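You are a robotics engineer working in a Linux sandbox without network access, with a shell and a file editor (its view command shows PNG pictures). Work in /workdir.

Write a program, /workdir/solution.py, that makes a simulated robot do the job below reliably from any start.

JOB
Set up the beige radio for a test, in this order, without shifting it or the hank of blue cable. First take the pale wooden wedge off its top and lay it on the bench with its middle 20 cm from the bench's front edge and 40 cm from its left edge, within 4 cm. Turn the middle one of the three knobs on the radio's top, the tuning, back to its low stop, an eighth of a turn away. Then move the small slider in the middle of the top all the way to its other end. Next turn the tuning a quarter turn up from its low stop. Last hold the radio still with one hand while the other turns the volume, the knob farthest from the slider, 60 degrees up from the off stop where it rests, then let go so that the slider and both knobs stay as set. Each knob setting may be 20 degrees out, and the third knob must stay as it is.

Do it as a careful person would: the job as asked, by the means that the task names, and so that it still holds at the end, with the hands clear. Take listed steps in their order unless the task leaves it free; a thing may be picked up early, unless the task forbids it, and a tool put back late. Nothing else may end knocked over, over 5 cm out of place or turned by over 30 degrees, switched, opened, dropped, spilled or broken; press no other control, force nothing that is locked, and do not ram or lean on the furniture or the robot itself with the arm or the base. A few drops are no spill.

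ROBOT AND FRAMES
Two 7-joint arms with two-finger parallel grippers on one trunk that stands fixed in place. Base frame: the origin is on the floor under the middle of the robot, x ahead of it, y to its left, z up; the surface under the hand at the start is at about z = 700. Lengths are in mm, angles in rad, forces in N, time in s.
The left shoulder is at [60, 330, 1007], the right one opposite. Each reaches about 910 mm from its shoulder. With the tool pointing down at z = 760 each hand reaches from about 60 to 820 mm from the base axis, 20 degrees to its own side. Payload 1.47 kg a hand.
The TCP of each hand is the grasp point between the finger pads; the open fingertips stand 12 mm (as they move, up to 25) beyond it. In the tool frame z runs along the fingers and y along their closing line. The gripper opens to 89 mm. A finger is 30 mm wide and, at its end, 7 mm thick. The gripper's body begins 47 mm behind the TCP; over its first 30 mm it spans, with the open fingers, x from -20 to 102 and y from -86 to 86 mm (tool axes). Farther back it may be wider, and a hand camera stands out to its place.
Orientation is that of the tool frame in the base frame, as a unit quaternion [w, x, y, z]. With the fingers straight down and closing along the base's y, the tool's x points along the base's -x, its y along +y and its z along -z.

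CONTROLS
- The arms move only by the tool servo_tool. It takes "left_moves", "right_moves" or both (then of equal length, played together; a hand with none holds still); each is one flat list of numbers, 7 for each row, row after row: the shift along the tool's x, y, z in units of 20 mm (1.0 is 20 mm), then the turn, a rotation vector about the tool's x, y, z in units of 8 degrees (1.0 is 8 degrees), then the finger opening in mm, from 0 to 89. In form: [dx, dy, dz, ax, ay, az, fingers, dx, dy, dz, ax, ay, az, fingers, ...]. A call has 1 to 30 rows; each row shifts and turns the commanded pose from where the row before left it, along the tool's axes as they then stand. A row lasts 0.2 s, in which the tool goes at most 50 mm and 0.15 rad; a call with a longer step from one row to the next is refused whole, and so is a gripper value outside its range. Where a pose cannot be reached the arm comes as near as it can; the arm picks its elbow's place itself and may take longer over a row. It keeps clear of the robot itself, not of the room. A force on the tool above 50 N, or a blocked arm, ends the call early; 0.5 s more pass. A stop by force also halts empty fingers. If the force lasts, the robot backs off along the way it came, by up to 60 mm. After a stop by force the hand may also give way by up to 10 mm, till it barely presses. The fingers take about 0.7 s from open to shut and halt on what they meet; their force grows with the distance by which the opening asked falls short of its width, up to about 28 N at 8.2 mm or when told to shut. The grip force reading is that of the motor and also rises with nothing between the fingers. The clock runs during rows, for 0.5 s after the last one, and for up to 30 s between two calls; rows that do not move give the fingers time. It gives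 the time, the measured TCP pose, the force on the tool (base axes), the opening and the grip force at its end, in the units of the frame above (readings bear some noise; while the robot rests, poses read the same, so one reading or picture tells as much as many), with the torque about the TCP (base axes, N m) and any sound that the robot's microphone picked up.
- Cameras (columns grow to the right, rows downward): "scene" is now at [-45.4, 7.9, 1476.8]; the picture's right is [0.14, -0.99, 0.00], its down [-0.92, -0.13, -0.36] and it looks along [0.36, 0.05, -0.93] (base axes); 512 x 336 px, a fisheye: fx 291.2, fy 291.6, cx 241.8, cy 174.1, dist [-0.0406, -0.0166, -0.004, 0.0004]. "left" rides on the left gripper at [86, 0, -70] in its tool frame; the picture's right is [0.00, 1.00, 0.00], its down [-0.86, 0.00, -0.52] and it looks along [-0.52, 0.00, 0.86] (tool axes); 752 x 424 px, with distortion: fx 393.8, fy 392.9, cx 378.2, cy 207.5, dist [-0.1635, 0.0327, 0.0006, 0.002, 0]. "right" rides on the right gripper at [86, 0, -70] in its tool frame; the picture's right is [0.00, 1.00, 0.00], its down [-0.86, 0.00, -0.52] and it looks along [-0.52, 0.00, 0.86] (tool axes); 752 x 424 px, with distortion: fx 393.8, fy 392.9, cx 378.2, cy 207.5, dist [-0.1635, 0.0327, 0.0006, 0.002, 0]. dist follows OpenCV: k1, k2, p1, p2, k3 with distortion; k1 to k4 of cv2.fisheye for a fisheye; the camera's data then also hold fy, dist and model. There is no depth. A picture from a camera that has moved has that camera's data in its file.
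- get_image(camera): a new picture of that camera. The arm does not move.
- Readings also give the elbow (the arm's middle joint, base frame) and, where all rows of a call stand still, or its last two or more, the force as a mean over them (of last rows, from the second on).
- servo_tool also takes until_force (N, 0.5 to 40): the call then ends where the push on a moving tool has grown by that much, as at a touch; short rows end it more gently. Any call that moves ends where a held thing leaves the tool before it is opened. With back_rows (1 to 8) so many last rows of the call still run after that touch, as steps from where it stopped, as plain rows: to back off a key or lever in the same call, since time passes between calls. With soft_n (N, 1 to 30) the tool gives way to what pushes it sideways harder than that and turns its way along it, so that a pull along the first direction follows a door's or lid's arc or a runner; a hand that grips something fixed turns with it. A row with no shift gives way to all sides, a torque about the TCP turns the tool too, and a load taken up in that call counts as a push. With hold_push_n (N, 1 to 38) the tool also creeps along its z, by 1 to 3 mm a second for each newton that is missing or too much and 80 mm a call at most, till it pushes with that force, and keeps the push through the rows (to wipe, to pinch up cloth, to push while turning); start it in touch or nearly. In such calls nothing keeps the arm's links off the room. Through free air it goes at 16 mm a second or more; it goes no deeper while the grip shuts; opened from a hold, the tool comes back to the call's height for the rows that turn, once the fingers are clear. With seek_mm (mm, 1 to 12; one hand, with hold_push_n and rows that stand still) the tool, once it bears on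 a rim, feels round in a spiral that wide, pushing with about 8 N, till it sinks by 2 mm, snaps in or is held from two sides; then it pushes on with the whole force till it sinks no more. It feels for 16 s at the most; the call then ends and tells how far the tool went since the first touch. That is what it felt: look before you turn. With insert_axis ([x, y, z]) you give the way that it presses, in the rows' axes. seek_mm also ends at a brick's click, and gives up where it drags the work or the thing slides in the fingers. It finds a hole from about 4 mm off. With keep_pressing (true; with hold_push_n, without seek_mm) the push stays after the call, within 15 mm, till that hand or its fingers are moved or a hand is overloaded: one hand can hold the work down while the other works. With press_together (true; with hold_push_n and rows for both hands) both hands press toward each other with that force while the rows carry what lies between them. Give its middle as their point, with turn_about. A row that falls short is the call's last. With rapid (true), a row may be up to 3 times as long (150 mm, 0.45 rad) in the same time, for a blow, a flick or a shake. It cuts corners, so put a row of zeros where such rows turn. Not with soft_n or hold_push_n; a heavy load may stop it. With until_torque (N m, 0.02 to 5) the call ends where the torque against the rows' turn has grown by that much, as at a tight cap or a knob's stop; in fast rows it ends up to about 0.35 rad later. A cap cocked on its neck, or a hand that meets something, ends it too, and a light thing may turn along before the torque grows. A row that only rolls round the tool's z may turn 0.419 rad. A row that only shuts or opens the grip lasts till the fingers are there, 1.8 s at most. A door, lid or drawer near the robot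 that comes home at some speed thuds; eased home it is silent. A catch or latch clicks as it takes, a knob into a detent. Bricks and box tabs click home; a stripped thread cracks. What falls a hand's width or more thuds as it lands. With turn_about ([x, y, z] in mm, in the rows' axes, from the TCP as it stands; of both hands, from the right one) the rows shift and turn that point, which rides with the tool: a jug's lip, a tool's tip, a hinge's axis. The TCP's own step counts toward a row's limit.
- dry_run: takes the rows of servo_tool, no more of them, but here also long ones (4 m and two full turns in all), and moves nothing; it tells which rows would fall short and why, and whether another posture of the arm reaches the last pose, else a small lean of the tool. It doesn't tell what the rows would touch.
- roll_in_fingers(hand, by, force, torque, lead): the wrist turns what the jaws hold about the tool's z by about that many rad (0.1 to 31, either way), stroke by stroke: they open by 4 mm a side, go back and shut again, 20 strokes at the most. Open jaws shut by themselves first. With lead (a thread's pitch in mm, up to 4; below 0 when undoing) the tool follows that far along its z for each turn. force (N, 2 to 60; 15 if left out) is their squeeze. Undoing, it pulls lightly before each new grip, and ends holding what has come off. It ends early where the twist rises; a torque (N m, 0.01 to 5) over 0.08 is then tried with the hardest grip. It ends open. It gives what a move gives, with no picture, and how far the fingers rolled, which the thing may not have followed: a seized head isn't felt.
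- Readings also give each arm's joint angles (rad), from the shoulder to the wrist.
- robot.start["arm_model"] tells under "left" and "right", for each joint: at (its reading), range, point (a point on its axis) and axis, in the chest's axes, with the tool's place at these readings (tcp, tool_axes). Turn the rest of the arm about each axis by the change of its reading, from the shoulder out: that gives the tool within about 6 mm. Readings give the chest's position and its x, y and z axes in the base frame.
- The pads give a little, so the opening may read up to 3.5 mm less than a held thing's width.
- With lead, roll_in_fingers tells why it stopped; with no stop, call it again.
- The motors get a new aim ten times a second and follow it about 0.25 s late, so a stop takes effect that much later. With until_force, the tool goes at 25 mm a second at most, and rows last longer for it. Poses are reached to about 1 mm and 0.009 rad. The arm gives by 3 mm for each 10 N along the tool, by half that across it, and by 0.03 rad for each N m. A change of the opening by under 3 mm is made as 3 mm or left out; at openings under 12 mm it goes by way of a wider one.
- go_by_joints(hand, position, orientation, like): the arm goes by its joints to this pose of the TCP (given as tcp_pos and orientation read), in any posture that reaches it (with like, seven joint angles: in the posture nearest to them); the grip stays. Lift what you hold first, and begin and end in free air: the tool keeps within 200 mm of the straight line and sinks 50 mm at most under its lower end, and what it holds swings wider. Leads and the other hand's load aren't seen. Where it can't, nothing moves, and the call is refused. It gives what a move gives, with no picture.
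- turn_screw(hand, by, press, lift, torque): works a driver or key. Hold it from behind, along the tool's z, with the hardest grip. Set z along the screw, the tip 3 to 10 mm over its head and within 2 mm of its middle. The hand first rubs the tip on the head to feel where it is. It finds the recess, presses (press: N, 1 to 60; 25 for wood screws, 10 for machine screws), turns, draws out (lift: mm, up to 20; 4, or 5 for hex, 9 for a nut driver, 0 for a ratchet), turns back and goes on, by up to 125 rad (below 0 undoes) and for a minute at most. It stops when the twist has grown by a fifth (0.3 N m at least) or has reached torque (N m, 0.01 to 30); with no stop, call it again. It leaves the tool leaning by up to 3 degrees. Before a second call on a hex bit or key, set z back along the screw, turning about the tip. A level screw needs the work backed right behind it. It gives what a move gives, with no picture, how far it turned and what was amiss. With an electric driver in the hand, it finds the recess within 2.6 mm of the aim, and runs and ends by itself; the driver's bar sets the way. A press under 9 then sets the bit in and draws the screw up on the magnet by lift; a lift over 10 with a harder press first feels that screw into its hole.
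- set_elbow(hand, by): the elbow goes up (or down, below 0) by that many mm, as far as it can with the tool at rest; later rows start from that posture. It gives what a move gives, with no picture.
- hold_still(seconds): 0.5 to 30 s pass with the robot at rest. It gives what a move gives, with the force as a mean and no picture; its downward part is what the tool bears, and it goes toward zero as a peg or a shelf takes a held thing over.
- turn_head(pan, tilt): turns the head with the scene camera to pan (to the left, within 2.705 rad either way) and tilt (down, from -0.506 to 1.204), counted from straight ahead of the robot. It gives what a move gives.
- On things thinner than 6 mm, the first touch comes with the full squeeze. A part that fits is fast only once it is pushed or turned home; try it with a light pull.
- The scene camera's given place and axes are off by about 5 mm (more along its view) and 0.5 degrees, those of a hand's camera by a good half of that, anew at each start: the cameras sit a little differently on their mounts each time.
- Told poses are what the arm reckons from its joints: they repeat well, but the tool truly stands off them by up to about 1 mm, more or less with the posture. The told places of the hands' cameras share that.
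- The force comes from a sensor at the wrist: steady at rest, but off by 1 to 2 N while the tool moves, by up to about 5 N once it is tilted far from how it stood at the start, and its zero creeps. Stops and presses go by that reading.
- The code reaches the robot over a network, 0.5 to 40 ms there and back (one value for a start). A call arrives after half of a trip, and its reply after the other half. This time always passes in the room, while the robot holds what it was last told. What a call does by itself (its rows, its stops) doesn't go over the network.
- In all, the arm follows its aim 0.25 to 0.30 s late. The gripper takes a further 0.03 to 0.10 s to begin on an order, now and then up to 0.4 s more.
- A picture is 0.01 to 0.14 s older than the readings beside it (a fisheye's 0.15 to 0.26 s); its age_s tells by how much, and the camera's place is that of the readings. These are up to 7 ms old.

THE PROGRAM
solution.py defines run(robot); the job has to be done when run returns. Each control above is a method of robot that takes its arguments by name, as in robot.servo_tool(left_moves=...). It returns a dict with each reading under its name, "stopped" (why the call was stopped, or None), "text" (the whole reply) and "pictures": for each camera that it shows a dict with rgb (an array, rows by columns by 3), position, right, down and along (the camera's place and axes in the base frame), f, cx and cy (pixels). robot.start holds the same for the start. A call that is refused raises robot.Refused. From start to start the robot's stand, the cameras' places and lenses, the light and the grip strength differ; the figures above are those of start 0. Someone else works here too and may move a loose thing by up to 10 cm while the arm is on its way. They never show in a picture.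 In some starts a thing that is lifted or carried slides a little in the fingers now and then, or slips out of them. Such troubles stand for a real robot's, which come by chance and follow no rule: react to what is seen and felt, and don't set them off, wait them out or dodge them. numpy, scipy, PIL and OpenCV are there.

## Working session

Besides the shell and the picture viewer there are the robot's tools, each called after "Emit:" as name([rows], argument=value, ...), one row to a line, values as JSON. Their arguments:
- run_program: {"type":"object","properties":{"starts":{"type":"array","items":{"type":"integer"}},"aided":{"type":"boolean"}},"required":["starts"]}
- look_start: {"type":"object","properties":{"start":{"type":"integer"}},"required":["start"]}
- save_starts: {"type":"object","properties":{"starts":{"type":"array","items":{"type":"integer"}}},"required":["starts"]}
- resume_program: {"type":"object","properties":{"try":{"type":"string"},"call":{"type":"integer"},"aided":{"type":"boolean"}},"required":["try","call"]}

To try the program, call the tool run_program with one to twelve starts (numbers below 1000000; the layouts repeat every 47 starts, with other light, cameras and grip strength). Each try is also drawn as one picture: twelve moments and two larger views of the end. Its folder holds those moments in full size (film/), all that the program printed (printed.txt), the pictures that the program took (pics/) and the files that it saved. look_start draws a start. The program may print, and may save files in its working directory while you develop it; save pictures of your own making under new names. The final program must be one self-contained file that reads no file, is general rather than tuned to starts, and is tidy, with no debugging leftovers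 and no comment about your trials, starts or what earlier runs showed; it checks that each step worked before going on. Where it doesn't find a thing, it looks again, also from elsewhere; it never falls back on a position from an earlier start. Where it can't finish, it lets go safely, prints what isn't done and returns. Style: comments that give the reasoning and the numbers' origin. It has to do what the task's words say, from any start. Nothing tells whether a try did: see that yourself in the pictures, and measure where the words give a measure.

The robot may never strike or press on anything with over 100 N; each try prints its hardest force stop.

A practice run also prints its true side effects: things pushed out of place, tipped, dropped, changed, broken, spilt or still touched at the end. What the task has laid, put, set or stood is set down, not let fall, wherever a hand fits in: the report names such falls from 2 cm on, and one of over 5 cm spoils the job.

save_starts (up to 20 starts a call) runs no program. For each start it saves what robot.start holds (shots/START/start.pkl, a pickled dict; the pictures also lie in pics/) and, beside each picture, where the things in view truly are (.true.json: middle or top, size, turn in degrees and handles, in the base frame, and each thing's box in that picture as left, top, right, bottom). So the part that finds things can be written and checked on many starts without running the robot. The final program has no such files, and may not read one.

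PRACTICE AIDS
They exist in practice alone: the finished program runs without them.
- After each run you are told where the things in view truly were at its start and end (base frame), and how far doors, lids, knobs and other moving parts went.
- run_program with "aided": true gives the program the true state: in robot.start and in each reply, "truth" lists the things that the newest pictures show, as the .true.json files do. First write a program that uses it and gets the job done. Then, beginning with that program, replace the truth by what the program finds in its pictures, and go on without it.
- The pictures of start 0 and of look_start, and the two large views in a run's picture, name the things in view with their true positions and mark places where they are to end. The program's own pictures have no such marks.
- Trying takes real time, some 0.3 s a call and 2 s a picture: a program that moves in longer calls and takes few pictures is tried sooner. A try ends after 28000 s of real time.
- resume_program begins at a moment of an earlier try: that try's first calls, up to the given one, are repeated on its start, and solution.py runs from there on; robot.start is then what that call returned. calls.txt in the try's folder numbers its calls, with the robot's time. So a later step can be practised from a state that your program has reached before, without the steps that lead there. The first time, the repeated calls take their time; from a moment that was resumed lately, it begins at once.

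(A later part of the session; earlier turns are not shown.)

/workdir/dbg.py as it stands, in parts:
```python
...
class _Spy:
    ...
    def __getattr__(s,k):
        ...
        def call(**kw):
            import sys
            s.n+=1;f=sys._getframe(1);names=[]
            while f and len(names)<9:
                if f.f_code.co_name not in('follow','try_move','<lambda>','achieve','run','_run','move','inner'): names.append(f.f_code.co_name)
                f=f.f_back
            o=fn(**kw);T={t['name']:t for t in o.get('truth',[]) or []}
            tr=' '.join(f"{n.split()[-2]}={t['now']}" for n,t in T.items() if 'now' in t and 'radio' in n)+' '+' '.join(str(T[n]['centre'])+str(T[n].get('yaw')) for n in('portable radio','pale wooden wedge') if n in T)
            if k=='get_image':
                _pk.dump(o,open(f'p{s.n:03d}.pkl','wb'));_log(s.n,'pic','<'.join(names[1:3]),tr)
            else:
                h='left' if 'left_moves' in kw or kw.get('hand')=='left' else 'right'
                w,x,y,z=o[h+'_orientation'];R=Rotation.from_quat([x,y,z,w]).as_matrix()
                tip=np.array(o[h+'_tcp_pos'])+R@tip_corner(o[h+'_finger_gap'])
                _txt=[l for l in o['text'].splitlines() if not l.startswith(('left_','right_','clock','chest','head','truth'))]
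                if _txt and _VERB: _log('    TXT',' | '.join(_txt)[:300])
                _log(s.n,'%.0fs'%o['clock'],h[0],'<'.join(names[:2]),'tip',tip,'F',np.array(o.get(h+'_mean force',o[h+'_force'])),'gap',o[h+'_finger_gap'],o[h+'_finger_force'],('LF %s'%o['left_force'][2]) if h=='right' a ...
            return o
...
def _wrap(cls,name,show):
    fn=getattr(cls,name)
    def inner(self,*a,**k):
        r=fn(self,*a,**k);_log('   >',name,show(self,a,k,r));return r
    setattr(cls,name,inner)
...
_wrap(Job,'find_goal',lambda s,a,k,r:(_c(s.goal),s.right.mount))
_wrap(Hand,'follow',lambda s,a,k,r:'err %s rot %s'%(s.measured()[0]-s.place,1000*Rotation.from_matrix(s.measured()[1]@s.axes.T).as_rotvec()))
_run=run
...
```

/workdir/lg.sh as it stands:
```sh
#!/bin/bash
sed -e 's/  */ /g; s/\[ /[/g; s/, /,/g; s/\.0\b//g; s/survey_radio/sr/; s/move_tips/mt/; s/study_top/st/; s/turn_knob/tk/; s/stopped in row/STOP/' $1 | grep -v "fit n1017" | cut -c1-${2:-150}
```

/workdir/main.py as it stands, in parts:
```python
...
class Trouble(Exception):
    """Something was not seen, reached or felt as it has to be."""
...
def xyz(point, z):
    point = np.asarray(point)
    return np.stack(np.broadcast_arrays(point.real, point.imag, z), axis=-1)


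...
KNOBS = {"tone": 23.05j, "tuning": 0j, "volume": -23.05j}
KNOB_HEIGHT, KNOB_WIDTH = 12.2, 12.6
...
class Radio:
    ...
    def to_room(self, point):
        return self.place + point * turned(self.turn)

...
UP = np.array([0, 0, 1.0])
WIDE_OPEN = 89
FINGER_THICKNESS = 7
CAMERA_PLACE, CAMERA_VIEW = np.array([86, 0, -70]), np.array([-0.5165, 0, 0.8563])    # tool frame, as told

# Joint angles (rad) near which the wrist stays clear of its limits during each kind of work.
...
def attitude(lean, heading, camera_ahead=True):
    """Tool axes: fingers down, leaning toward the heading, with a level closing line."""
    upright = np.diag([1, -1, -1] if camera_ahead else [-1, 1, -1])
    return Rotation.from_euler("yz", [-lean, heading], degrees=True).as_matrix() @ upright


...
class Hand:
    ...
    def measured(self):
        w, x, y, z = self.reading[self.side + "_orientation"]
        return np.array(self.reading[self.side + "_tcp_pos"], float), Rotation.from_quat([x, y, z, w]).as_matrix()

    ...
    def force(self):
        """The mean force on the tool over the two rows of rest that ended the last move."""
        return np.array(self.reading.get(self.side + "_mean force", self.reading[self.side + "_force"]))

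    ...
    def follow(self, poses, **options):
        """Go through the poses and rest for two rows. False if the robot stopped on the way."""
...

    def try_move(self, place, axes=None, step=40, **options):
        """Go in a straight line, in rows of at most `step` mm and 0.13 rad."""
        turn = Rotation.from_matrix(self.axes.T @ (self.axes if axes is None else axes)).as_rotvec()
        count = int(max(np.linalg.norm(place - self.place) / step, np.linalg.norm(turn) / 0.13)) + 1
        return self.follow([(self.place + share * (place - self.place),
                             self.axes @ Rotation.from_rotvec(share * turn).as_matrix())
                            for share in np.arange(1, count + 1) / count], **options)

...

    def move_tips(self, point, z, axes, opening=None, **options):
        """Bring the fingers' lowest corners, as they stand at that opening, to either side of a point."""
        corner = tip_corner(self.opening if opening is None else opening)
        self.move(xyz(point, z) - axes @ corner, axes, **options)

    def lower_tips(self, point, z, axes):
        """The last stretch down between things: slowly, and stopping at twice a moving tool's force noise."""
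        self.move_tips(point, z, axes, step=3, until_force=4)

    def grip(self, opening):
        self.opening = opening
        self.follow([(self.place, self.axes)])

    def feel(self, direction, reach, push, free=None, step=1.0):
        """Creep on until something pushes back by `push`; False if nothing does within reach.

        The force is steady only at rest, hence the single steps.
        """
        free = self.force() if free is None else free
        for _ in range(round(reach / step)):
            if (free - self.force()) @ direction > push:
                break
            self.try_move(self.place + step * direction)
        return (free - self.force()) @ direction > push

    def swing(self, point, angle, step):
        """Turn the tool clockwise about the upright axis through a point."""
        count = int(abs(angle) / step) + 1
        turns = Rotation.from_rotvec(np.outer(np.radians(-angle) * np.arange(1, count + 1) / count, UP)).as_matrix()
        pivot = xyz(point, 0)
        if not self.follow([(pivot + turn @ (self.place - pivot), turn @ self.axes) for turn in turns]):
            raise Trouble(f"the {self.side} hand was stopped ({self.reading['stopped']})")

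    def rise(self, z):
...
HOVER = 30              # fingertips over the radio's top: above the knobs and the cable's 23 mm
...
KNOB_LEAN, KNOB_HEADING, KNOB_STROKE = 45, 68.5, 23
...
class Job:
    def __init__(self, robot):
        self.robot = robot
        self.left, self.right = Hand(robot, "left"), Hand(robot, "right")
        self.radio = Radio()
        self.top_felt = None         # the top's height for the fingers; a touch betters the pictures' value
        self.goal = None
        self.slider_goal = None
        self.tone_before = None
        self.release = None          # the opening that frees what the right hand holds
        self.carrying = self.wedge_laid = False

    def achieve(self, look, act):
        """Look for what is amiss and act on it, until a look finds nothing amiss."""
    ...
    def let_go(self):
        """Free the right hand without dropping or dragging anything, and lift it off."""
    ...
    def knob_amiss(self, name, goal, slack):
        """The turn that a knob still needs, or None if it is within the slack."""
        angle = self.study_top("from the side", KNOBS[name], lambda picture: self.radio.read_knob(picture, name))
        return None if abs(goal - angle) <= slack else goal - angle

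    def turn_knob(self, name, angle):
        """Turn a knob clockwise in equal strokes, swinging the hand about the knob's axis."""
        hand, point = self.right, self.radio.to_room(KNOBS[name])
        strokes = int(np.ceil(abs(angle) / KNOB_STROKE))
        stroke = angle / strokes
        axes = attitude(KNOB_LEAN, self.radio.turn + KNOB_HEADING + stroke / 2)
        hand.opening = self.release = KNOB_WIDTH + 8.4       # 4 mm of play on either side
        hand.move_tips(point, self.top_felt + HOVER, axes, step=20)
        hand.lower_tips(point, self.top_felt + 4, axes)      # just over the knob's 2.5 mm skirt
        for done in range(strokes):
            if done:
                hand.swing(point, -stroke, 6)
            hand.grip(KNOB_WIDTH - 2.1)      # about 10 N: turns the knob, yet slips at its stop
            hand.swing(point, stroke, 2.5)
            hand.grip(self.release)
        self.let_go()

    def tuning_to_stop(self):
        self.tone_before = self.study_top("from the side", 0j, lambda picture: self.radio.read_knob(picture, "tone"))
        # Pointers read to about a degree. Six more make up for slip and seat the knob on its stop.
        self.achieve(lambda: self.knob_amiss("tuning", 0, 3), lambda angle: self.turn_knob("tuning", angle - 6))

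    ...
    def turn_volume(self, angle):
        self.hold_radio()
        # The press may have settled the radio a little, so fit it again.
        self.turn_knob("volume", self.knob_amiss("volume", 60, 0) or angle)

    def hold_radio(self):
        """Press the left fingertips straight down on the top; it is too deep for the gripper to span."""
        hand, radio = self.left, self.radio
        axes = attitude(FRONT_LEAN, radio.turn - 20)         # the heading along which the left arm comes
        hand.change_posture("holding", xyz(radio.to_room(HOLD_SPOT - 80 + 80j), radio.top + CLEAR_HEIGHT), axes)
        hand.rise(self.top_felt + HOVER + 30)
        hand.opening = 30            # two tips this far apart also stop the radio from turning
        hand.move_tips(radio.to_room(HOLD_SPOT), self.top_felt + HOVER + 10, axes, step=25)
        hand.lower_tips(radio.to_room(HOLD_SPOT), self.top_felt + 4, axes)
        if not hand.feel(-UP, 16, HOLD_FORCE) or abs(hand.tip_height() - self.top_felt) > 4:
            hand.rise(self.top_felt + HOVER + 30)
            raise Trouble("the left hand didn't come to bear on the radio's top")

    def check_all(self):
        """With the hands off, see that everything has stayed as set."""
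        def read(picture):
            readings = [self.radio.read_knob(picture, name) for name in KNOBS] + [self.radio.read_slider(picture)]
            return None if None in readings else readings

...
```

```bash
cd /workdir; sed -i 's/if not l.startswith((/if "joints allow" not in l and not l.startswith((/' dbg.py; ./lg.sh runs/013_start43/log.txt 230 | grep -v "joints allow a turn about the tool's z of: \[[-0-9.,]*\]$" | awk '/hold_radio/{f=1} f' | grep -v "fit n97" | sed 's/tuning=.* volume/volume/; s/tone=0//' | awk '/l feel/{getline; next} 1' | sed ':a;N;$!ba;s/\n > follow/ /g' | head -62
```

```text
126 194s l change_posture<hold_radio tip [706. 149.1 972.2] F [0.3 -1.1 -0.1] gap 88.8 0.1 [0.024,0.332,0.262,1.817,-0.042,0.394,-0.084]
127 196s l mt<hold_radio tip [790. 66.3 839.6] F [0.8 -1.4 -0.1] gap 29.6 0.2   err [0. 0.3 -0.2] rot [0.3 -0.5 2.4]
128 200s l mt<lower_tips tip [790.1 66.5 803. ] F [0.7 -1.1 0.3] gap 29.6 0.1   err [0.1 0.5 -0.8] rot [0.3 -0.5 2.4]
139 212s r look_at<st tip [764.4 -141.4 846.6] F [1.2 0.1 0.8] gap 88.8 0.1 LF 8.6   err [-1.4 -0. 0.9] rot [-0.8 2.9 -2.1]
140 pic look_at<st volume=0  [813,-4,756]-91 [619,76,706]-64
 > fit n828 0.95 788,-66 -0.9
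 > read_knob ('volume',-1.3)
141 214s r mt<tk tip [786.7 -88.5 830.4] F [1.1 -0.4 0.4] gap 20.8 0.1 LF 7.6   err [-0.9 0.6 0.6] rot [-1.2 2. -2.4]
142 216s r mt<lower_tips tip [786.2 -89.4 805.4] F [1.1 -0.1 0.5] gap 20.8 0 LF 7.7   err [-1.4 -0.3 1.6] rot [-1.2 2. -2.4]
143 218s r grip<tk tip [787.9 -89.7 805.3] F [3.4 0.1 0.6] gap 12 2.2 LF 7.9   err [0.2 -0.5 1.4] rot [-0.6 -4.7 -5.1]
144 220s r swing<tk tip [787.1 -90. 805.6] F [3.3 -1.1 0.7] gap 11.6 2 LF 7.9   err [-0.7 -0.8 1.7] rot [-2.5 -6.6 -1.4]
145 222s r grip<tk tip [786.4 -89.2 805.6] F [1.2 0. 0.6] gap 20.8 0.1 LF 7.7   err [-1.3 -0.3 1.7] rot [5.3 -2.3 -1.9]
146 223s r swing<tk tip [786.2 -89.5 805.2] F [0.9 -0.5 0.7] gap 20.8 0 LF 7.7   err [-1.5 -0.4 1.4] rot [-0.4 -3.1 -1.4]
147 225s r grip<tk tip [786.8 -90.3 805.3] F [2.6 -0.6 0.7] gap 11.6 2.7 LF 8.1   err [-0.9 -1.1 1.4] rot [-1.9 -4.3 -2. ]
148 228s r swing<tk tip [786.6 -90. 805.5] F [3.4 -1. 0.5] gap 11.6 3.1 LF 8.3   err [-1.1 -0.8 1.6] rot [-4.4 -6.4 3.1]
149 229s r grip<tk tip [785.6 -88.9 805.3] F [1.4 0.2 0.6] gap 20.8 0 LF 8.2   err [-2. 0. 1.5] rot [3.5 0. 5.2]
150 230s r swing<tk tip [785.6 -89.5 805.3] F [0.7 0. 0.4] gap 20.8 0.1 LF 8.1   err [-2. -0.3 1.5] rot [-5. 1.3 0.3]
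151 232s r grip<tk tip [786.4 -90. 805.3] F [2.7 -0.2 0.6] gap 11.6 2.3 LF 8.2   err [-1.2 -0.7 1.5] rot [-5.3 -1.3 -0.8]
152 235s r swing<tk tip [786.1 -90. 805.4] F [2. -0.4 0.4] gap 11.6 2.4 LF 8.2   err [-1.6 -0.8 1.5] rot [-2.8 -5.5 3.8]
153 236s r grip<tk tip [785.5 -89.6 805.4] F [1. 0.1 0.4] gap 20.8 0 LF 8.4   err [-2.1 -0.7 1.5] rot [6.4 -1.4 6.4]
154 237s r grip<let_go tip [785.5 -89.6 805.3] F [0.8 0.3 0.4] gap 20.8 0 LF 8.3   err [-2.1 -0.7 1.4] rot [6.4 -1.4 6.4]
155 239s r rise<let_go tip [785.3 -89.4 865.5] F [0.8 0.1 0.6] gap 20.8 0.1 LF 8.1   err [-2.2 -0.4 1.7] rot [-0.2 3.1 4.4]
156 240s r look_at<st tip [763.9 -141.8 846.9] F [0.8 0. 0.6] gap 88.8 0.1 LF 8.3   err [-2.1 -0.4 1.2] rot [0.3 1.8 3.8]
157 pic look_at<st volume=68.2  [812,-5,756]-91 [619,76,706]-64
 > fit n828 0.90 786.2,-66.1 -1.6
 > read_knob ('volume',67.5)
158 242s l rise<hold_radio tip [790. 66.2 831. ] F [0.3 -0.8 0.3] gap 29.6 0.2   err [0. 0.2 -0. ] rot [-1.5 -0.2 1.8]
159 243s l mt<hold_radio tip [790. 66.3 839.3] F [0.2 -1. 0.1] gap 29.6 0.1   err [0.2 0.4 -0.5] rot [1.3 2.5 -0.9]
160 246s l mt<lower_tips tip [789.8 66.3 803.1] F [0.7 -1.1 0. ] gap 29.6 0.2   err [-0. 0.4 -0.7] rot [1. 0.7 -0.8]
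171 259s r look_at<st tip [761.2 -141.4 847.4] F [0.9 -0.1 0.7] gap 88.8 0.2 LF 8.1   err [-2.2 -0.2 1.7] rot [0.2 2.2 2.8]
172 pic look_at<st volume=68.2  [812,-5,756]-91 [619,76,706]-64
 > fit n828 0.89 786.4,-66 -1.6
 > read_knob ('volume',67.7)
173 260s r mt<tk tip [783.2 -89.4 831.2] F [1. 0.2 0.6] gap 21.6 0.1 LF 8   err [-2.6 -0.4 1.4] rot [1.5 0.9 1.6]
174 263s r mt<lower_tips tip [783.2 -89. 805. ] F [1.1 -0.2 0.5] gap 21.6 0.1 LF 7.9   err [-2.5 0. 1.2] rot [1.4 3. 4.2]
175 264s r grip<tk tip [784.4 -91. 805.6] F [3. -0.8 0.4] gap 11.6 2.5 LF 8.1   err [-1.4 -1.9 1.7] rot [-0.5 0.6 -0. ]
176 266s r swing<tk tip [784.6 -91.8 805.7] F [3.7 -1.7 0.7] gap 11.2 3 LF 8.3   err [-1.3 -2.6 1.8] rot [-3.2 -7. -2.2]
177 268s r grip<tk tip [783.3 -89.2 805.6] F [1.3 -0.7 0.3] gap 21.2 0 LF 8.1   err [-2.4 -0.3 1.7] rot [4.4 -1.2 7.1]
178 269s r grip<let_go tip [783.4 -89.2 805.7] F [0.6 -0.5 0.5] gap 21.2 0 LF 8.1   err [-2.3 -0.3 1.8] rot [4.4 -1.2 7.1]
179 270s r rise<let_go tip [783. -89.3 865.4] F [0.8 -0.1 0.4] gap 21.2 0 LF 8   err [-2.6 -0.3 1.6] rot [-0.6 3.9 4.2]
180 272s r look_at<st tip [760.8 -141. 847.6] F [0.6 -0.6 0.4] gap 88.4 0 LF 7.5   err [-2.7 0. 2. ] rot [-3. 2.3 5. ]
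181 pic look_at<st volume=66.5  [812,-5,756]-91 [619,76,706]-64
 > fit n828 0.90 785.5,-65.9 -2
 > read_knob ('volume',65.7)
182 275s l rise<set_volume tip [789.3 66.9 961.2] F [0.6 -1.2 0.2] gap 29.6 0.1   err [-0.5 1. -0.5] rot [1. 0.7 -0.8]
183 277s l set_volume<<module> tip [649.7 320.7 961.4] F [0.1 -0.5 0.3] gap 29.6 0.1   err [-0.6 0.4 -0.3] rot [-0.9 1. -1.4]
184 280s r rise<change_posture tip [761.2 -140.9 973.3] F [0.8 -0.1 0.8] gap 88.4 0.1   err [-2.3 0.1 2.1] rot [-3. 2.3 5. ]
185 282s r change_posture<face tip [710.9 -44. 971.7] F [0.7 0.3 0.3] gap 88.4 0 [1.021,0.597,-0.707,1.545,0.134,0.579,0.452]
186 284s r look_at<st tip [738.3 -44.2 854.5] F [1.1 0.6 0.1] gap 88.4 0.1   err [-0. 0. -0.3] rot [-0.5 1.5 2.6]
187 pic look_at<st volume=66.5  [812,-5,756]-91 [619,76,706]-64
 > fit n828 0.90 785.3,-65.5 -1.9
 > read_knob ('tone',-0.8)
 > read_knob ('tuning',88.9)
 > read_knob ('volume',66.8)
 > fit n58 0.75 785.6,-16.2 -0
 > read_slider -1.3,49.3
188 286s r look_at<misplaced_wedge tip [566. 50.6 874.5] F [0.4 0.5 0.7] gap 88.4 0   err [0.1 -0.5 0.1] rot [4. -0. 0.3]
189 pic look_at<misplaced_wedge volume=66.5  [812,-5,756]-91 [619,76,706]-64
 > fit n294 0.97 617.5,76 293.9
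 > fit n278 0.72 618.8,76.4 109.3
190 291s r rise<let_go tip [565.5 50.6 934.3] F [0.6 0.4 0.7] gap 88.4 0.1   err [-0.4 -0.5 -0.1] rot [4. -0. 0.3]
191 293s r rise<withdraw tip [565.7 51.1 971.4] F [0.5 0.1 0.4] gap 88.4 0   err [-0.2 0. -0.4] rot [4. -0. 0.3]
```

```bash
cd /workdir; ./lg.sh runs/013_start43/log.txt 230 | grep -v "joints allow a turn about the tool's z of: \[[-0-9.,]*\]$" | awk '/^5[4-9] /{f=1} /hold_radio/{f=0} f' | grep -v "fit n97" | sed 's/mode=.*tone=0//' | sed ':a;N;$!ba;s/\n > follow/ /g' | sed 's/ rot .*//' | grep -v "feel\|fit n58"| head -90
```

```text
54 78s r change_posture<face tip [720.1 -48.2 971.8] F [0.6 0.1 0.6] gap 88.8 0 [-0.346,0.714,0.853,1.496,0.176,0.632,-1.075]
55 80s r look_at<st tip [769.6 -118.5 844.9] F [1. -0.1 0.2] gap 88.8 0.1   err [0.2 0.2 -0.8]
56 pic look_at<st tuning=45  [815,-5,756]-90 [619,76,706]-64
 > fit n828 0.95 790.3,-66.4 -0.3
 > read_knob ('tone',-0.2)
57 81s r look_at<st tip [769.4 -118.4 845.1] F [0.6 -0. 0.4] gap 88.8 0.1   err [0.1 0.6 -0.6]
58 pic look_at<st tuning=45  [815,-5,756]-90 [619,76,706]-64
 > fit n828 0.95 790.3,-66.5 -0.3
 > read_knob ('tuning',43.4)
59 83s r mt<tk tip [790.5 -65.9 830.1] F [0.6 0.2 0.6] gap 20.8 0.1   err [0.3 0.6 0.3]
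60 86s r mt<lower_tips tip [790.1 -66.4 804.5] F [0.5 0.4 0.5] gap 20.8 0   err [-0.1 0.1 0.7]
61 87s r grip<tk tip [790.4 -66.7 804.7] F [0.5 0.3 0.4] gap 12 10.1   err [0.2 -0.2 0.8]
62 89s r swing<tk tip [790.3 -66.6 804.7] F [0.5 -0. 1.1] gap 12 9.9   err [0.1 -0.2 0.8]
63 90s r grip<tk tip [790.3 -66.6 804.6] F [0.5 -0. 0.9] gap 20.8 0   err [0.1 -0.2 0.8]
64 92s r swing<tk tip [790.6 -66.9 804.4] F [0.6 0.1 0.4] gap 20.8 0.1   err [0.3 -0.4 0.6]
65 94s r grip<tk tip [790.5 -66.9 804.8] F [0.5 0.5 0.5] gap 12 2.9   err [0.2 -0.3 0.9]
66 96s r swing<tk tip [790.4 -67.6 804.8] F [2. -1. 0.8] gap 12 2.7   err [0.1 -1.1 0.9]
67 97s r grip<tk tip [790.1 -67.1 804.3] F [0.7 -0.3 0.4] gap 20.8 0.1   err [-0.2 -0.6 0.5]
68 99s r swing<tk tip [790.5 -67.1 804.6] F [0.6 0.2 0.5] gap 20.8 0.1   err [0.1 -0.7 0.7]
69 100s r grip<tk tip [790.5 -67. 804.6] F [0.5 0.4 0.3] gap 12 2.8   err [0.1 -0.6 0.7]
70 102s r swing<tk tip [790.2 -67.7 804.7] F [0.8 -0. 0.8] gap 12 2.6   err [-0.1 -1.1 0.9]
71 104s r grip<tk tip [790.2 -67.6 804.7] F [0.5 0.3 0.5] gap 20.8 0.1   err [-0.1 -1.1 0.9]
72 105s r grip<let_go tip [790.2 -67.6 804.7] F [0.5 0.3 0.6] gap 20.8 0   err [-0.1 -1.1 0.9]
73 106s r rise<let_go tip [790. -66.6 864.3] F [0.7 0.1 0.6] gap 20.8 0.1   err [-0.3 -0.1 0.5]
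74 108s r look_at<st tip [768.7 -119.7 846.4] F [0.4 0.1 0.5] gap 88.4 0   err [-0.7 -0.7 0.8]
75 pic look_at<st tuning=6.8  [815,-5,756]-90 [619,76,706]-64
 > fit n828 0.96 790,-66.2 -0.5
 > read_knob ('tuning',6.7)
76 110s r mt<tk tip [789.9 -66.3 830.8] F [0.9 0.5 0.5] gap 21.2 0.1   err [-0.1 -0.2 1. ]
77 112s r mt<lower_tips tip [789.8 -66.2 804.8] F [0.7 0.4 0.5] gap 21.2 0.1   err [-0.2 -0.1 1. ]
78 114s r grip<tk tip [789.9 -66.6 805. ] F [1.2 0. 0.5] gap 12 4.4   err [0. -0.4 1.1]
79 116s r swing<tk tip [790.1 -67.2 805.1] F [0.8 0. 1. ] gap 12 4.5   err [0.1 -1. 1.2]
80 117s r grip<tk tip [790.1 -67.1 805. ] F [0.5 0.2 0.6] gap 20.8 0   err [0.1 -1. 1.2]
81 118s r grip<let_go tip [790.1 -67.1 804.9] F [0.5 0.2 0.6] gap 20.8 0   err [0.1 -1. 1.1]
82 120s r rise<let_go tip [790.4 -66.6 864.8] F [0.5 0.4 0.4] gap 20.8 0.1   err [0.4 -0.5 1. ]
83 121s r look_at<st tip [768.6 -119.3 846.8] F [0.4 0.1 0.3] gap 88.8 0.1   err [-0.1 -0.6 1.1]
84 pic look_at<st tuning=0  [814,-4,756]-90 [619,76,706]-64
 > fit n828 0.95 789.4,-66.3 -0.5
 > read_knob ('tuning',-0)
85 124s r rise<change_posture tip [768.6 -119.6 972.3] F [0.3 0.2 0.3] gap 88.8 0.1   err [-0.1 -0.9 1. ]
86 126s r change_posture<face tip [713.8 -45.2 971.2] F [0.4 1. 0.1] gap 88.8 0.1 [1.002,0.595,-0.691,1.541,0.152,0.571,0.408]
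87 128s r look_at<st tip [740.9 -20.2 855. ] F [1. 0.9 -0.1] gap 88.8 0   err [0.3 -0.2 0.1]
88 pic look_at<st tuning=0  [814,-4,756]-90 [619,76,706]-64
 > fit n828 0.95 789.3,-66.4 -0.4
 > read_slider -1.4,61.6
89 130s r mt<push_slider tip [788.2 9.9 829.9] F [1.1 1. -0. ] gap 0 19.8   err [-0.1 0.1 0.1]
90 133s r mt<lower_tips tip [787.9 9.6 801.7] F [0.8 0.8 0.2] gap 0 20   err [-0.4 -0.2 -0.1]
91 137s r mt<push_slider tip [788.4 -5.9 802.1] F [1.2 1.9 0.1] gap 0 20.5   err [-0.1 -0.1 0.3]
95 141s r push_slider<move_slider tip [788.7 -5.2 802.2] F [0.8 0.9 -0.1] gap 0 20.4   err [0.3 -0.9 0.4]
96 143s r rise<let_go tip [788.2 -4.3 862.3] F [0.6 0.8 0.3] gap 0 20.5   err [-0.3 -0.1 0.5]
97 144s r look_at<st tip [740. -20.7 855. ] F [0.5 0.5 -0. ] gap 88.8 0.1   err [-0.5 -0.7 0.1]
98 pic look_at<st tuning=0  [814,-4,756]-90 [619,76,706]-64
 > fit n828 0.95 789.2,-66.2 -0.4
 > read_slider -0.4,49.7
99 147s r rise<change_posture tip [740.5 -20.7 971.8] F [0.5 0.9 0.2] gap 88.8 0   err [-0. -0.7 -0.2]
100 150s r change_posture<face tip [718.7 -47.4 971.7] F [0.9 0. 0.3] gap 88.8 0.1 [-0.346,0.71,0.857,1.503,0.168,0.625,-1.068]
101 152s r look_at<st tip [768.1 -118.7 845.8] F [1.2 -0.1 0.2] gap 88.8 0.1   err [-0. 0.1 0.1]
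102 pic look_at<st tuning=0  [814,-4,756]-90 [619,76,706]-64
 > fit n828 0.96 789.3,-66.3 -0.6
 > read_knob ('tuning',-0.5)
103 154s r mt<tk tip [789.3 -65.9 829.4] F [0.8 0.1 0.6] gap 20.4 0.1   err [0. 0.5 -0.4]
104 156s r mt<lower_tips tip [789.2 -66.3 804.5] F [0.8 -0. 0.5] gap 20.4 0   err [-0.1 0.1 0.7]
105 158s r grip<tk tip [789.4 -66.6 804.7] F [1.3 -0.2 0.5] gap 12 3.3   err [0.1 -0.1 0.8]
106 160s r swing<tk tip [789.9 -66.3 804.7] F [1.1 0.3 0.6] gap 12 4.1   err [0.6 0. 0.8]
107 162s r grip<tk tip [789. -67. 804.5] F [0.9 0.5 0.3] gap 20.8 0.1   err [-0.3 -0.8 0.7]
108 164s r swing<tk tip [789.3 -66.4 804. ] F [0.6 -0.2 0.4] gap 20.8 0.1   err [-0.1 -0.1 0.2]
109 165s r grip<tk tip [789.3 -66.5 804.2] F [0.9 -0.2 0.2] gap 12 5.3   err [-0.1 -0.1 0.3]
110 168s r swing<tk tip [789.4 -66.6 804.3] F [1.1 0.3 0.6] gap 12 5.5   err [0.1 -0.2 0.4]
111 169s r grip<tk tip [789.4 -66.5 804.2] F [0.9 0. 0.3] gap 21.2 0.1   err [0.1 -0.2 0.4]
112 171s r swing<tk tip [789.1 -67. 804.1] F [0.5 -0.1 0.5] gap 21.2 0.1   err [-0.2 -0.5 0.3]
113 172s r grip<tk tip [788.5 -66.5 803.9] F [1.6 -0.3 0.5] gap 12 5.4   err [-0.8 0.1 0.1]
114 175s r swing<tk tip [788.7 -66.2 804.3] F [1. 0.3 0.5] gap 12 4.6   err [-0.6 0.1 0.4]
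115 176s r grip<tk tip [788.7 -66.1 804.3] F [1. 0.3 0.4] gap 21.2 0.1   err [-0.6 0.1 0.4]
116 178s r swing<tk tip [788.4 -66.5 804. ] F [0.6 -0.2 0.3] gap 21.2 0   err [-1. -0.2 0.2]
117 180s r grip<tk tip [788.5 -66.7 804.1] F [0.7 -0.1 0.6] gap 12 5   err [-1. -0.3 0.2]
118 182s r swing<tk tip [788.1 -66.7 804.3] F [1.3 0.3 0.5] gap 12 4.6   err [-1.2 -0.4 0.4]
119 184s r grip<tk tip [788.2 -66.7 804.2] F [1.2 0.3 0.4] gap 21.2 0   err [-1.2 -0.4 0.4]
120 185s r grip<let_go tip [788.2 -66.7 804.2] F [1.2 0.3 0.3] gap 21.2 0   err [-1.2 -0.4 0.4]
121 187s r rise<let_go tip [788.1 -66. 864.3] F [0.7 0.3 0.7] gap 20.8 0   err [-1.3 0.3 0.5]
122 188s r look_at<st tip [767.4 -119.1 846.4] F [0.7 -0.1 0.4] gap 88.8 0   err [-0.6 -0.3 0.7]
123 pic look_at<st tuning=89.7  [813,-4,756]-91 [619,76,706]-64
 > fit n828 0.95 787.9,-66 -0.9
 > read_knob ('tuning',89.4)
124 189s r look_at<st tip [764.6 -141.3 846.5] F [0.9 0. 0.3] gap 88.8 0   err [-1.3 0. 0.8]
125 pic look_at<st tuning=89.7  [813,-4,756]-91 [619,76,706]-64
 > fit n828 0.95 787.8,-66 -0.9
 > read_knob ('volume',0.1)
```

```bash
cd /workdir; cp main.py main_v1.py; python3 - <<'E'
s=open('main.py').read()
def rep(a,b):
    global s
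    assert s.count(a)==1,(s.count(a),a)
    s=s.replace(a,b)

rep('''    def try_move(self, place, axes=None, step=40, **options):
        """Go in a straight line, in rows of at most `step` mm and 0.13 rad."""
        turn = Rotation.from_matrix(self.axes.T @ (self.axes if axes is None else axes)).as_rotvec()
        count = int(max(np.linalg.norm(place - self.place) / step, np.linalg.norm(turn) / 0.13)) + 1
''','''    def try_move(self, place, axes=None, step=40, turn_step=7.5, **options):
        """Go in a straight line, in rows of at most `step` mm and `turn_step` degrees."""
        turn = Rotation.from_matrix(self.axes.T @ (self.axes if axes is None else axes)).as_rotvec()
        count = int(max(np.linalg.norm(place - self.place) / step, np.degrees(np.linalg.norm(turn)) / turn_step)) + 1
''')
rep('''    def move_tips(self, point, z, axes, opening=None, **options):
''','''    def recount(self):
        """Count on from nearer to where the free tool stands.

        Near the end of its reach the arm drops some 0.1 mm a call, which adds up.
        Half of the error is taken, since the rest may be one move's own scatter.
        """
        self.place = (self.place + self.measured()[0]) / 2

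    def move_tips(self, point, z, axes, opening=None, **options):
''')
rep('''        self.move_tips(point, z, axes, step=3, until_force=4)
''','''        self.recount()
        self.move_tips(point, z, axes, step=3, until_force=4)
''')
rep('''        The force is steady only at rest, hence the single steps.
        """
        free = self.force() if free is None else free
        for _ in range(round(reach / step)):
            if (free - self.force()) @ direction > push:
                break
            self.try_move(self.place + step * direction)
        return (free - self.force()) @ direction > push

    def swing(self, point, angle, step):
        """Turn the tool clockwise about the upright axis through a point."""
        count = int(abs(angle) / step) + 1
        turns = Rotation.from_rotvec(np.outer(np.radians(-angle) * np.arange(1, count + 1) / count, UP)).as_matrix()
        pivot = xyz(point, 0)
        if not self.follow([(pivot + turn @ (self.place - pivot), turn @ self.axes) for turn in turns]):
            raise Trouble(f"the {self.side} hand was stopped ({self.reading['stopped']})")
''','''        The force is steady only at rest, hence the single steps. A leaning tool
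        would also shove sideways as it bends, so it gives way to that.
        """
        free = self.force() if free is None else free
        for _ in range(round(reach / step)):
            load = self.force() - free
            if -load @ direction > push:
                break
            self.try_move(self.place + step * direction + GIVE * (load - (load @ direction) * direction))
        return (free - self.force()) @ direction > push
''')
rep('''FINGER_THICKNESS = 7
''','''FINGER_THICKNESS = 7
GIVE = 0.4                           # mm a newton: a little less than the fingertips give by themselves
''')
rep('''        """Turn a knob clockwise in equal strokes, swinging the hand about the knob's axis."""
        hand, point = self.right, self.radio.to_room(KNOBS[name])
        strokes = int(np.ceil(abs(angle) / KNOB_STROKE))
        stroke = angle / strokes
        axes = attitude(KNOB_LEAN, self.radio.turn + KNOB_HEADING + stroke / 2)
        hand.opening = self.release = KNOB_WIDTH + 8.4       # 4 mm of play on either side
        hand.move_tips(point, self.top_felt + HOVER, axes, step=20)
        hand.lower_tips(point, self.top_felt + 4, axes)      # just over the knob's 2.5 mm skirt
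        for done in range(strokes):
            if done:
                hand.swing(point, -stroke, 6)
            hand.grip(KNOB_WIDTH - 2.1)      # about 10 N: turns the knob, yet slips at its stop
            hand.swing(point, stroke, 2.5)
            hand.grip(self.release)
        self.let_go()
''','''        """Turn a knob clockwise in equal strokes, swinging the hand about the knob's axis."""
        hand, point = self.right, self.radio.to_room(KNOBS[name])
        z = self.top_felt + 4        # just over the knob's 2.5 mm skirt
        strokes = int(np.ceil(abs(angle) / KNOB_STROKE))
        first, last = (attitude(KNOB_LEAN, self.radio.turn + KNOB_HEADING + side * angle / strokes / 2)
                       for side in (1, -1))
        hand.opening = self.release = KNOB_WIDTH + 8.4       # 4 mm of play on either side
        hand.move_tips(point, self.top_felt + HOVER, first, step=20)
        hand.lower_tips(point, z, first)
        for _ in range(strokes):
            hand.recount()
            hand.move_tips(point, z, first)
            free = hand.force()
            hand.grip(KNOB_WIDTH - 2.6)      # under 10 N: turns the knob, yet slips at its stop
            # A grip beside the knob's axis pulls on the radio; go where it pulls the hand.
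            point += GIVE * complex(*(hand.force() - free)[:2])
            hand.move_tips(point, z, last, self.release, turn_step=2.5)
            hand.grip(self.release)
        self.let_go()
''')
rep('''Six more make up for slip and seat the knob on its stop.
        self.achieve(lambda: self.knob_amiss("tuning", 0, 3), lambda angle: self.turn_knob("tuning", angle - 6))''',
'''Eight more make up for slip and seat the knob on its stop.
        self.achieve(lambda: self.knob_amiss("tuning", 0, 3), lambda angle: self.turn_knob("tuning", angle - 8))''')
rep('''        self.hold_radio()
        # The press may have settled the radio a little, so fit it again.
        self.turn_knob("volume", self.knob_amiss("volume", 60, 0) or angle)
''','''        if not self.holding:
            self.hold_radio()
            # The press may have settled the radio a little, so fit it again.
            angle = self.knob_amiss("volume", 60, 0) or angle
        self.turn_knob("volume", angle)
''')
rep('''            raise Trouble("the left hand didn't come to bear on the radio's top")
''','''            raise Trouble("the left hand didn't come to bear on the radio's top")
        self.holding = True
''')
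rep('''        self.carrying = self.wedge_laid = False
''','''        self.carrying = self.wedge_laid = self.holding = False
''')
rep('''        self.robot = robot
        self.left, self.right''','''        self.left, self.right''')
open('main.py','w').write(s)
d=open('dbg.py').read()
d=d.replace("""_wrap(Hand,'follow',lambda s,a,k,r:'err %s rot %s'%(s.measured()[0]-s.place,1000*Rotation.from_matrix(s.measured()[1]@s.axes.T).as_rotvec()))""","""_wrap(Hand,'follow',lambda s,a,k,r:'err %s'%(s.measured()[0]-s.place))""")
open('dbg.py','w').write(d)
E
cat > lg.sh <<'E'
#!/bin/bash
sed -e 's/  */ /g; s/\[ /[/g; s/, /,/g; s/\.0\b//g; s/survey_radio/sr/; s/move_tips/mt/; s/study_top/st/; s/turn_knob/tk/; s/stopped in row/STOP/' $1 | sed ':a;N;$!ba;s/\n > follow/ /g' | grep -v "fit n97\|fit n58" | cut -c1-${2:-170}
E
cat main.py dbg.py > solution.py
```

```text
(no output)
```

Emit:
run_program(starts=[43], aided=true)

```text
start 43: the program ran to its end; ended at 252 s after 162 calls; force stops 0; side effects: none; picture: runs/014_start43/film.png
truly, at the start (base frame, mm): pale wooden wedge middle [816.0, 50.0, 806.0], turned -90.0 degrees; repair bench top top [765.0, -152.0, 700.0], turned -90.0 degrees; radio tuning knob middle [791.0, -67.0, 806.0], turned to 45.0 degrees (shut 0.0, open 270.0); radio mode slider middle [790.0, -5.0, 803.0], slid to 0.0 (shut 0.0, open 12.0); portable radio middle [815.0, -5.0, 756.0], turned -90.0 degrees; radio volume knob middle [791.0, -90.0, 806.0], turned to 0.0 degrees (shut 0.0, open 270.0)
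truly, at the end (base frame, mm): pale wooden wedge middle [620.0, 77.0, 706.0], turned -63.0 degrees; repair bench top top [765.0, -152.0, 700.0], turned -90.0 degrees; radio tuning knob middle [791.0, -67.0, 806.0], turned to 88.6 degrees (shut 0.0, open 270.0); radio mode slider middle [790.0, -17.0, 803.0], slid to 12.0 (shut 0.0, open 12.0); portable radio middle [815.0, -5.0, 756.0], turned -90.0 degrees; radio volume knob middle [791.0, -90.0, 806.0], turned to 60.3 degrees (shut 0.0, open 270.0); new four-inch woofer middle [760.0, 250.0, 724.0], turned -90.0 degrees; woofer screw middle [725.0, 379.0, 706.0], turned -14.0 degrees; radio tone knob middle [791.0, -44.0, 806.0], turned to 0.0 degrees (shut 0.0, open 270.0); woofer screw middle [746.0, 370.0, 706.0], turned 76.0 degrees; screw dish middle [740.0, 385.0, 710.0], turned -90.0 degrees; woofer screw middle [734.0, 402.0, 706.0], turned 124.0 degrees; woofer screw middle [757.0, 391.0, 706.0], turned 34.0 degrees; insulating tape middle [880.0, 320.0, 709.0], turned -90.0 degrees; blue cable hank middle [882.0, 56.0, 762.0], turned -90.0 degrees; sanding block middle [900.0, 405.0, 715.0], turned 0.0 degrees
truly, parts that move: radio tuning knob turns from 0 (shut) to 270 (open) degrees: 45 at the start, 0 to 88.6 on the way, 88.6 at the end; radio mode slider slides from 0 (shut) to 12 (open) mm: 0 at the start, 0 to 12 on the way, 12 at the end; radio volume knob turns from 0 (shut) to 270 (open) degrees: 0 at the start, 0 to 60.3 on the way, 60.3 at the end; radio tone knob turns from 0 (shut) to 270 (open) degrees: 0 at the start, 0 to 0 on the way, 0 at the end; left bench drawer slides from 0 (shut) to 280 (open) mm: 0 at the start, 0 to 0 on the way, 0 at the end
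Tuning 89, volume 59, third knob moved by -1 degrees; slider 0.0 mm from its end.
The radio is set up.
```

```bash
cd /workdir; ./lg.sh runs/014_start43/log.txt 200 | awk '/^5[4-9] /{f=1} f' | sed 's/mode=.*tone=0//' | grep -v "let_go\|change_posture\|fit n828"| head -100
```

```text
55 81s r look_at<st tip [769.1 -119.6 844.5] F [0.6 -0. 0.3] gap 88.8 0.1   err [-0.2 0. -0.6]
56 pic look_at<st tuning=45  [815,-5,756]-90 [620,77,706]-63
 > read_knob ('tone',-0.1)
57 83s r look_at<st tip [770.1 -118.9 845.1] F [0.7 0.1 0.7] gap 88.8 0   err [-0.1 0.1 0. ]
58 pic look_at<st tuning=45  [815,-5,756]-90 [620,77,706]-63
 > read_knob ('tuning',43.8)
59 85s r mt<tk tip [791.1 -66.4 830.4] F [0.9 0.2 0.7] gap 20.8 0.1   err [0. 0.1 0.6]
60 87s r mt<lower_tips tip [791. -66.7 803.2] F [0.5 0.4 0.2] gap 20.8 0   err [-0.1 -0.2 -0.6]
61 88s r mt<tk tip [791. -66.7 803.2] F [0.5 0.4 0.2] gap 20.8 0   err [-0.1 -0.2 -0.6]
62 90s r grip<tk tip [791. -66.6 803.7] F [0.4 0.6 0.5] gap 12.4 6.8   err [-0.1 -0.1 -0.2]
63 92s r mt<tk tip [790.7 -66.7 803.7] F [0.7 -0. 0.9] gap 12.4 6.9   err [-0.3 -0.1 -0.2]
64 93s r grip<tk tip [790.8 -66.7 803.6] F [0.6 -0.1 0.4] gap 21.2 0.1   err [-0.2 -0.2 -0.2]
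65 95s r mt<tk tip [791. -66.5 803.7] F [0.7 0.2 0.3] gap 21.2 0.1   err [-0. 0.1 -0.1]
66 96s r grip<tk tip [791.1 -66.6 803.8] F [1. 0.2 0.5] gap 12.4 4.8   err [0.1 -0. -0.1]
67 99s r mt<tk tip [790.7 -66.8 804.1] F [0.8 0. 0.8] gap 12.4 5.6   err [-0.5 -0.3 0.2]
68 100s r grip<tk tip [790.7 -66.8 804. ] F [0.5 0.1 0.6] gap 21.2 0.1   err [-0.5 -0.3 0.2]
69 102s r mt<tk tip [791.2 -66. 803.3] F [0.7 0.4 0.4] gap 21.2 0.1   err [0.1 0.4 -0.5]
70 103s r grip<tk tip [791.3 -66. 803.5] F [0.7 0.7 0.4] gap 12.4 5.3   err [0.2 0.4 -0.4]
71 105s r mt<tk tip [790.9 -66.5 803.8] F [0.5 -0.1 0.7] gap 12.4 4.8   err [-0.3 -0.2 -0.1]
72 106s r grip<tk tip [790.9 -66.5 803.7] F [0.5 0. 0.4] gap 21.2 0.1   err [-0.3 -0.2 -0.1]
75 111s r look_at<st tip [769.8 -119.6 844.8] F [0.4 0.2 0.3] gap 88.8 0.1   err [-0.4 -0.6 -0.3]
76 pic look_at<st tuning=0  [815,-5,756]-90 [620,77,706]-63
 > read_knob ('tuning',0.4)
79 117s r look_at<st tip [742. -19.9 854.5] F [0.7 1. -0.2] gap 88.8 0   err [0.2 0.3 0.2]
80 pic look_at<st tuning=0  [815,-5,756]-90 [620,77,706]-63
 > read_slider -0.9,62.2
81 119s r mt<push_slider tip [790. 9.8 829.9] F [0.9 1. 0.2] gap 0 15.7   err [-0. 0.5 0.1]
82 122s r mt<lower_tips tip [789.9 9.6 802.1] F [0.5 1.1 0.4] gap 0 16   err [-0.1 0.3 0.3]
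83 126s r mt<push_slider tip [789.8 -6.5 802.1] F [1.6 3. -0.1] gap 0 16.1   err [0.2 0.3 0.3]
84 127s r feel<push_slider tip [789.8 -6.7 802.1] F [2.2 3.9 -0.1] gap 0 16.3   err [-0.3 0.6 0.5]
85 129s r push_slider<move_slider tip [790.5 -5.4 801.9] F [0.7 1. 0.1] gap 0 15.9   err [0.4 -1. 0.3]
87 132s r look_at<st tip [742.3 -22.4 854.5] F [0.4 0.6 -0. ] gap 88.8 0.1   err [0.6 -1. 0.2]
88 pic look_at<st tuning=0  [815,-5,756]-90 [620,77,706]-63
 > read_slider -1.7,50.2
91 139s r look_at<st tip [769.8 -120.1 845. ] F [0.9 0.1 0.2] gap 88.8 0.1   err [0.1 -0. -0.1]
92 pic look_at<st tuning=0  [815,-5,756]-90 [620,77,706]-63
 > read_knob ('tuning',1.1)
93 140s r mt<tk tip [790.6 -66.7 829.6] F [0.8 0.2 0.3] gap 21.6 0.1   err [-0.3 -0.1 -0.2]
94 143s r mt<lower_tips tip [790.9 -66.3 804.3] F [0.6 -0.1 0.3] gap 21.6 0.1   err [0. 0.3 0.5]
95 144s r mt<tk tip [790.9 -66.3 804.4] F [0.7 -0.1 0.3] gap 21.6 0   err [0. 0.3 0.6]
96 146s r grip<tk tip [791. -66.4 804.5] F [0.6 -0.1 0.5] gap 12 7.5   err [0. 0.3 0.6]
97 148s r mt<tk tip [791.2 -66.6 804.7] F [2.2 2.5 0.6] gap 12 7.3   err [0.2 0.1 0.8]
98 150s r grip<tk tip [790.4 -66.8 804.8] F [0.8 0.5 0.6] gap 20.8 0.1   err [-0.6 -0.1 1. ]
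99 151s r mt<tk tip [791.3 -66.9 804. ] F [0.4 -0. 0.4] gap 20.8 0.1   err [0.3 -0.3 0.2]
100 152s r grip<tk tip [791. -66.7 804.1] F [-0.2 -0.2 0.7] gap 12.4 5.6   err [0. -0.1 0.2]
101 155s r mt<tk tip [791.6 -66.7 803.8] F [0.8 0.2 0.2] gap 12.4 5.6   err [0.8 0.1 -0.1]
102 156s r grip<tk tip [791.6 -66.6 803.8] F [0.8 0.1 0.2] gap 21.2 0.1   err [0.8 0.1 -0. ]
103 158s r mt<tk tip [791.4 -66.9 803.7] F [0.5 0.1 0.3] gap 21.2 0.2   err [0.6 -0.2 -0.1]
104 159s r grip<tk tip [791.5 -66.9 803.8] F [0.7 -0.1 0.4] gap 12.4 5   err [0.7 -0.2 -0.1]
105 162s r mt<tk tip [791.4 -66.8 803.9] F [0.9 0.2 0.5] gap 12 4.9   err [0.6 -0.1 -0. ]
106 163s r grip<tk tip [791.4 -66.8 803.8] F [0.8 0. 0.5] gap 21.2 0.1   err [0.6 -0.1 -0. ]
107 165s r mt<tk tip [790.9 -66.9 803.8] F [0.4 -0. 0.3] gap 21.2 0   err [0. -0.3 -0. ]
108 166s r grip<tk tip [791.1 -67.1 803.9] F [0.8 -0.1 0.4] gap 12.4 5.6   err [0.2 -0.4 -0. ]
109 169s r mt<tk tip [791.2 -67.1 804. ] F [0.9 0.3 0.5] gap 12 5.2   err [0.2 -0.5 0.1]
110 170s r grip<tk tip [791.2 -66.9 804. ] F [0.8 0.3 0.5] gap 21.2 0   err [0.2 -0.4 0.1]
113 174s r look_at<st tip [769.6 -119.2 845.1] F [0.5 0.1 0.7] gap 88.8 0.2   err [-0.6 0. 0. ]
114 pic look_at<st tuning=88.6  [815,-5,756]-90 [620,77,706]-63
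 > read_knob ('tuning',88.3)
115 176s r look_at<st tip [770. -142.5 844.9] F [0.9 -0.1 0.4] gap 88.8 0.1   err [-0.2 -0.3 -0.2]
116 pic look_at<st tuning=88.6  [815,-5,756]-90 [620,77,706]-63
 > read_knob ('volume',-0.3)
118 183s l mt<hold_radio tip [790.9 65.5 839.8] F [0.7 -1.1 -0. ] gap 29.6 0   err [-0.1 -0.1 -0.1]
119 186s l mt<lower_tips tip [791.8 66.1 804.1] F [0.3 -1.3 0.3] gap 29.6 0   err [0.7 0.5 0.2]
120 187s l feel<hold_radio tip [792. 66. 803.] F [0.3 -1.1 0.5] gap 29.6 0.1   err [0.9 0.4 0.1]
121 188s l feel<hold_radio tip [792. 66. 802.] F [0.5 -1.1 0.3] gap 29.6 0.2   err [0.9 0.4 0.1]
122 189s l feel<hold_radio tip [792.1 65.8 801.1] F [0.4 -1.6 0.1] gap 29.6 0   err [0.9 0.1 0.2]
123 190s l feel<hold_radio tip [791.9 66. 800.4] F [0.2 -1.3 0.8] gap 29.6 0   err [0.7 0.4 0.5]
124 192s l feel<hold_radio tip [792. 66. 800.4] F [0.4 -1.2 1.9] gap 29.6 0   err [0.8 0.4 1.5]
125 193s l feel<hold_radio tip [791.9 66. 800.4] F [-0.1 -1. 3.5] gap 29.6 0.1   err [0.7 0.3 2.5]
126 194s l feel<hold_radio tip [791.9 65.9 800.4] F [-0.8 -0.7 4.6] gap 29.6 0   err [0.9 0.2 3.5]
127 195s l feel<hold_radio tip [791.9 65.9 800.4] F [-1.5 -0.5 5.6] gap 29.6 0.6   err [1.4 -0. 4.5]
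128 196s l feel<hold_radio tip [791.9 66. 800.3] F [0.5 -1. 5.5] gap 29.6 0.1   err [1.9 -0.3 5.4]
129 197s l feel<hold_radio tip [792. 66. 800.3] F [0.1 -0.8 6.4] gap 29.6 0.1   err [1.9 -0.4 6.4]
130 198s l feel<hold_radio tip [792. 66. 800.3] F [-0.6 -0.6 7.4] gap 29.6 0.2   err [2. -0.6 7.4]
131 199s l feel<hold_radio tip [792. 65.9 800.3] F [0.6 -1.5 7.8] gap 29.6 0.7   err [2.2 -0.9 8.4]
132 200s l feel<hold_radio tip [792. 65.9 800.3] F [0.1 -1.3 8.9] gap 29.6 0.3   err [2.1 -0.8 9.4]
133 202s r look_at<st tip [769.7 -142.4 845. ] F [0.8 0.2 0.5] gap 88.8 0 LF 8.9   err [-0.6 -0.2 -0.1]
134 pic look_at<st tuning=88.6  [815,-5,756]-90 [620,77,706]-63
 > read_knob ('volume',-0.5)
135 203s r mt<tk tip [790.7 -89.3 829.9] F [1.2 0. 0.8] gap 20.8 0.1 LF 8.9   err [-0.4 0.2 0.1]
136 206s r mt<lower_tips tip [790.4 -89.9 804.1] F [0.8 -0.1 0.7] gap 20.8 0 LF 8.8   err [-0.7 -0.4 0.3]
137 207s r mt<tk tip [791. -89.4 804.1] F [0.9 -0.2 0.6] gap 20.8 0 LF 9   err [-0.1 0.1 0.3]
138 209s r grip<tk tip [790.8 -89.5 804.2] F [1.6 0.1 0.6] gap 12 5.6 LF 9.1   err [-0.2 0.1 0.3]
139 211s r mt<tk tip [791. -89.5 804.3] F [1.8 -0.1 0.4] gap 12 6.3 LF 9.1   err [-0.3 -0.1 0.4]
140 213s r grip<tk tip [790.8 -89.5 804.4] F [1.2 -0.2 0.2] gap 20.8 0 LF 9   err [-0.5 -0.1 0.6]
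141 214s r mt<tk tip [791.5 -89.3 803.9] F [0.8 -0.4 0.5] gap 20.8 0.1 LF 9   err [0.3 0.1 0.1]
142 216s r grip<tk tip [791.2 -89.1 804.1] F [0.5 -0.1 0.5] gap 12 4.9 LF 9   err [-0. 0.3 0.2]
143 218s r mt<tk tip [791.4 -89.5 804.1] F [1.8 0.4 0.6] gap 12 5.3 LF 8.9   err [0.2 -0.2 0.2]
144 220s r grip<tk tip [791.1 -89.4 804.2] F [1.1 0.1 0.5] gap 21.2 0 LF 8.7   err [-0. -0.3 0.3]
145 221s r mt<tk tip [791.6 -89.3 803.7] F [0.7 -0.2 0.5] gap 21.2 0.1 LF 8.8   err [0.3 -0.1 -0.2]
146 222s r grip<tk tip [791.2 -89.4 803.8] F [1.1 0.1 0.7] gap 12.4 5.5 LF 8.9   err [-0. -0.1 -0.1]
147 225s r mt<tk tip [791.2 -89.8 804. ] F [1.8 0.1 0.7] gap 12.4 5.1 LF 9   err [-0.2 -0.6 0.1]
148 226s r grip<tk tip [791. -89.8 804.1] F [1.1 0.1 0.5] gap 21.2 0 LF 9   err [-0.4 -0.6 0.3]
151 231s r look_at<st tip [769.9 -142.3 845.3] F [0.6 0.1 0.3] gap 88.8 0 LF 9   err [-0.2 -0.2 0.2]
152 pic look_at<st tuning=88.6  [815,-5,756]-90 [620,77,706]-63
 > read_knob ('volume',60.1)
153 234s l rise<set_volume tip [790.1 67.4 961. ] F [0.4 -1. 0.3] gap 29.6 0.2   err [0.5 0.6 -0. ]
154 236s l set_volume<<module> tip [642.8 314.9 961.5] F [0.1 -1. 0.4] gap 29.6 0.1   err [-0.1 -0.1 0.5]
157 243s r look_at<st tip [742.9 -46.5 853.6] F [0.9 0.9 0. ] gap 88.8 0.1   err [-0.2 -0.1 -0.7]
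158 pic look_at<st tuning=88.6  [815,-5,756]-90 [620,77,706]-63
```

```bash
cd /workdir; sed -i 's/hand.feel(-UP, 16, HOLD_FORCE)/hand.feel(-UP, 20, HOLD_FORCE)/' main.py; cat main.py dbg.py > solution.py
```

```text
(no output)
```

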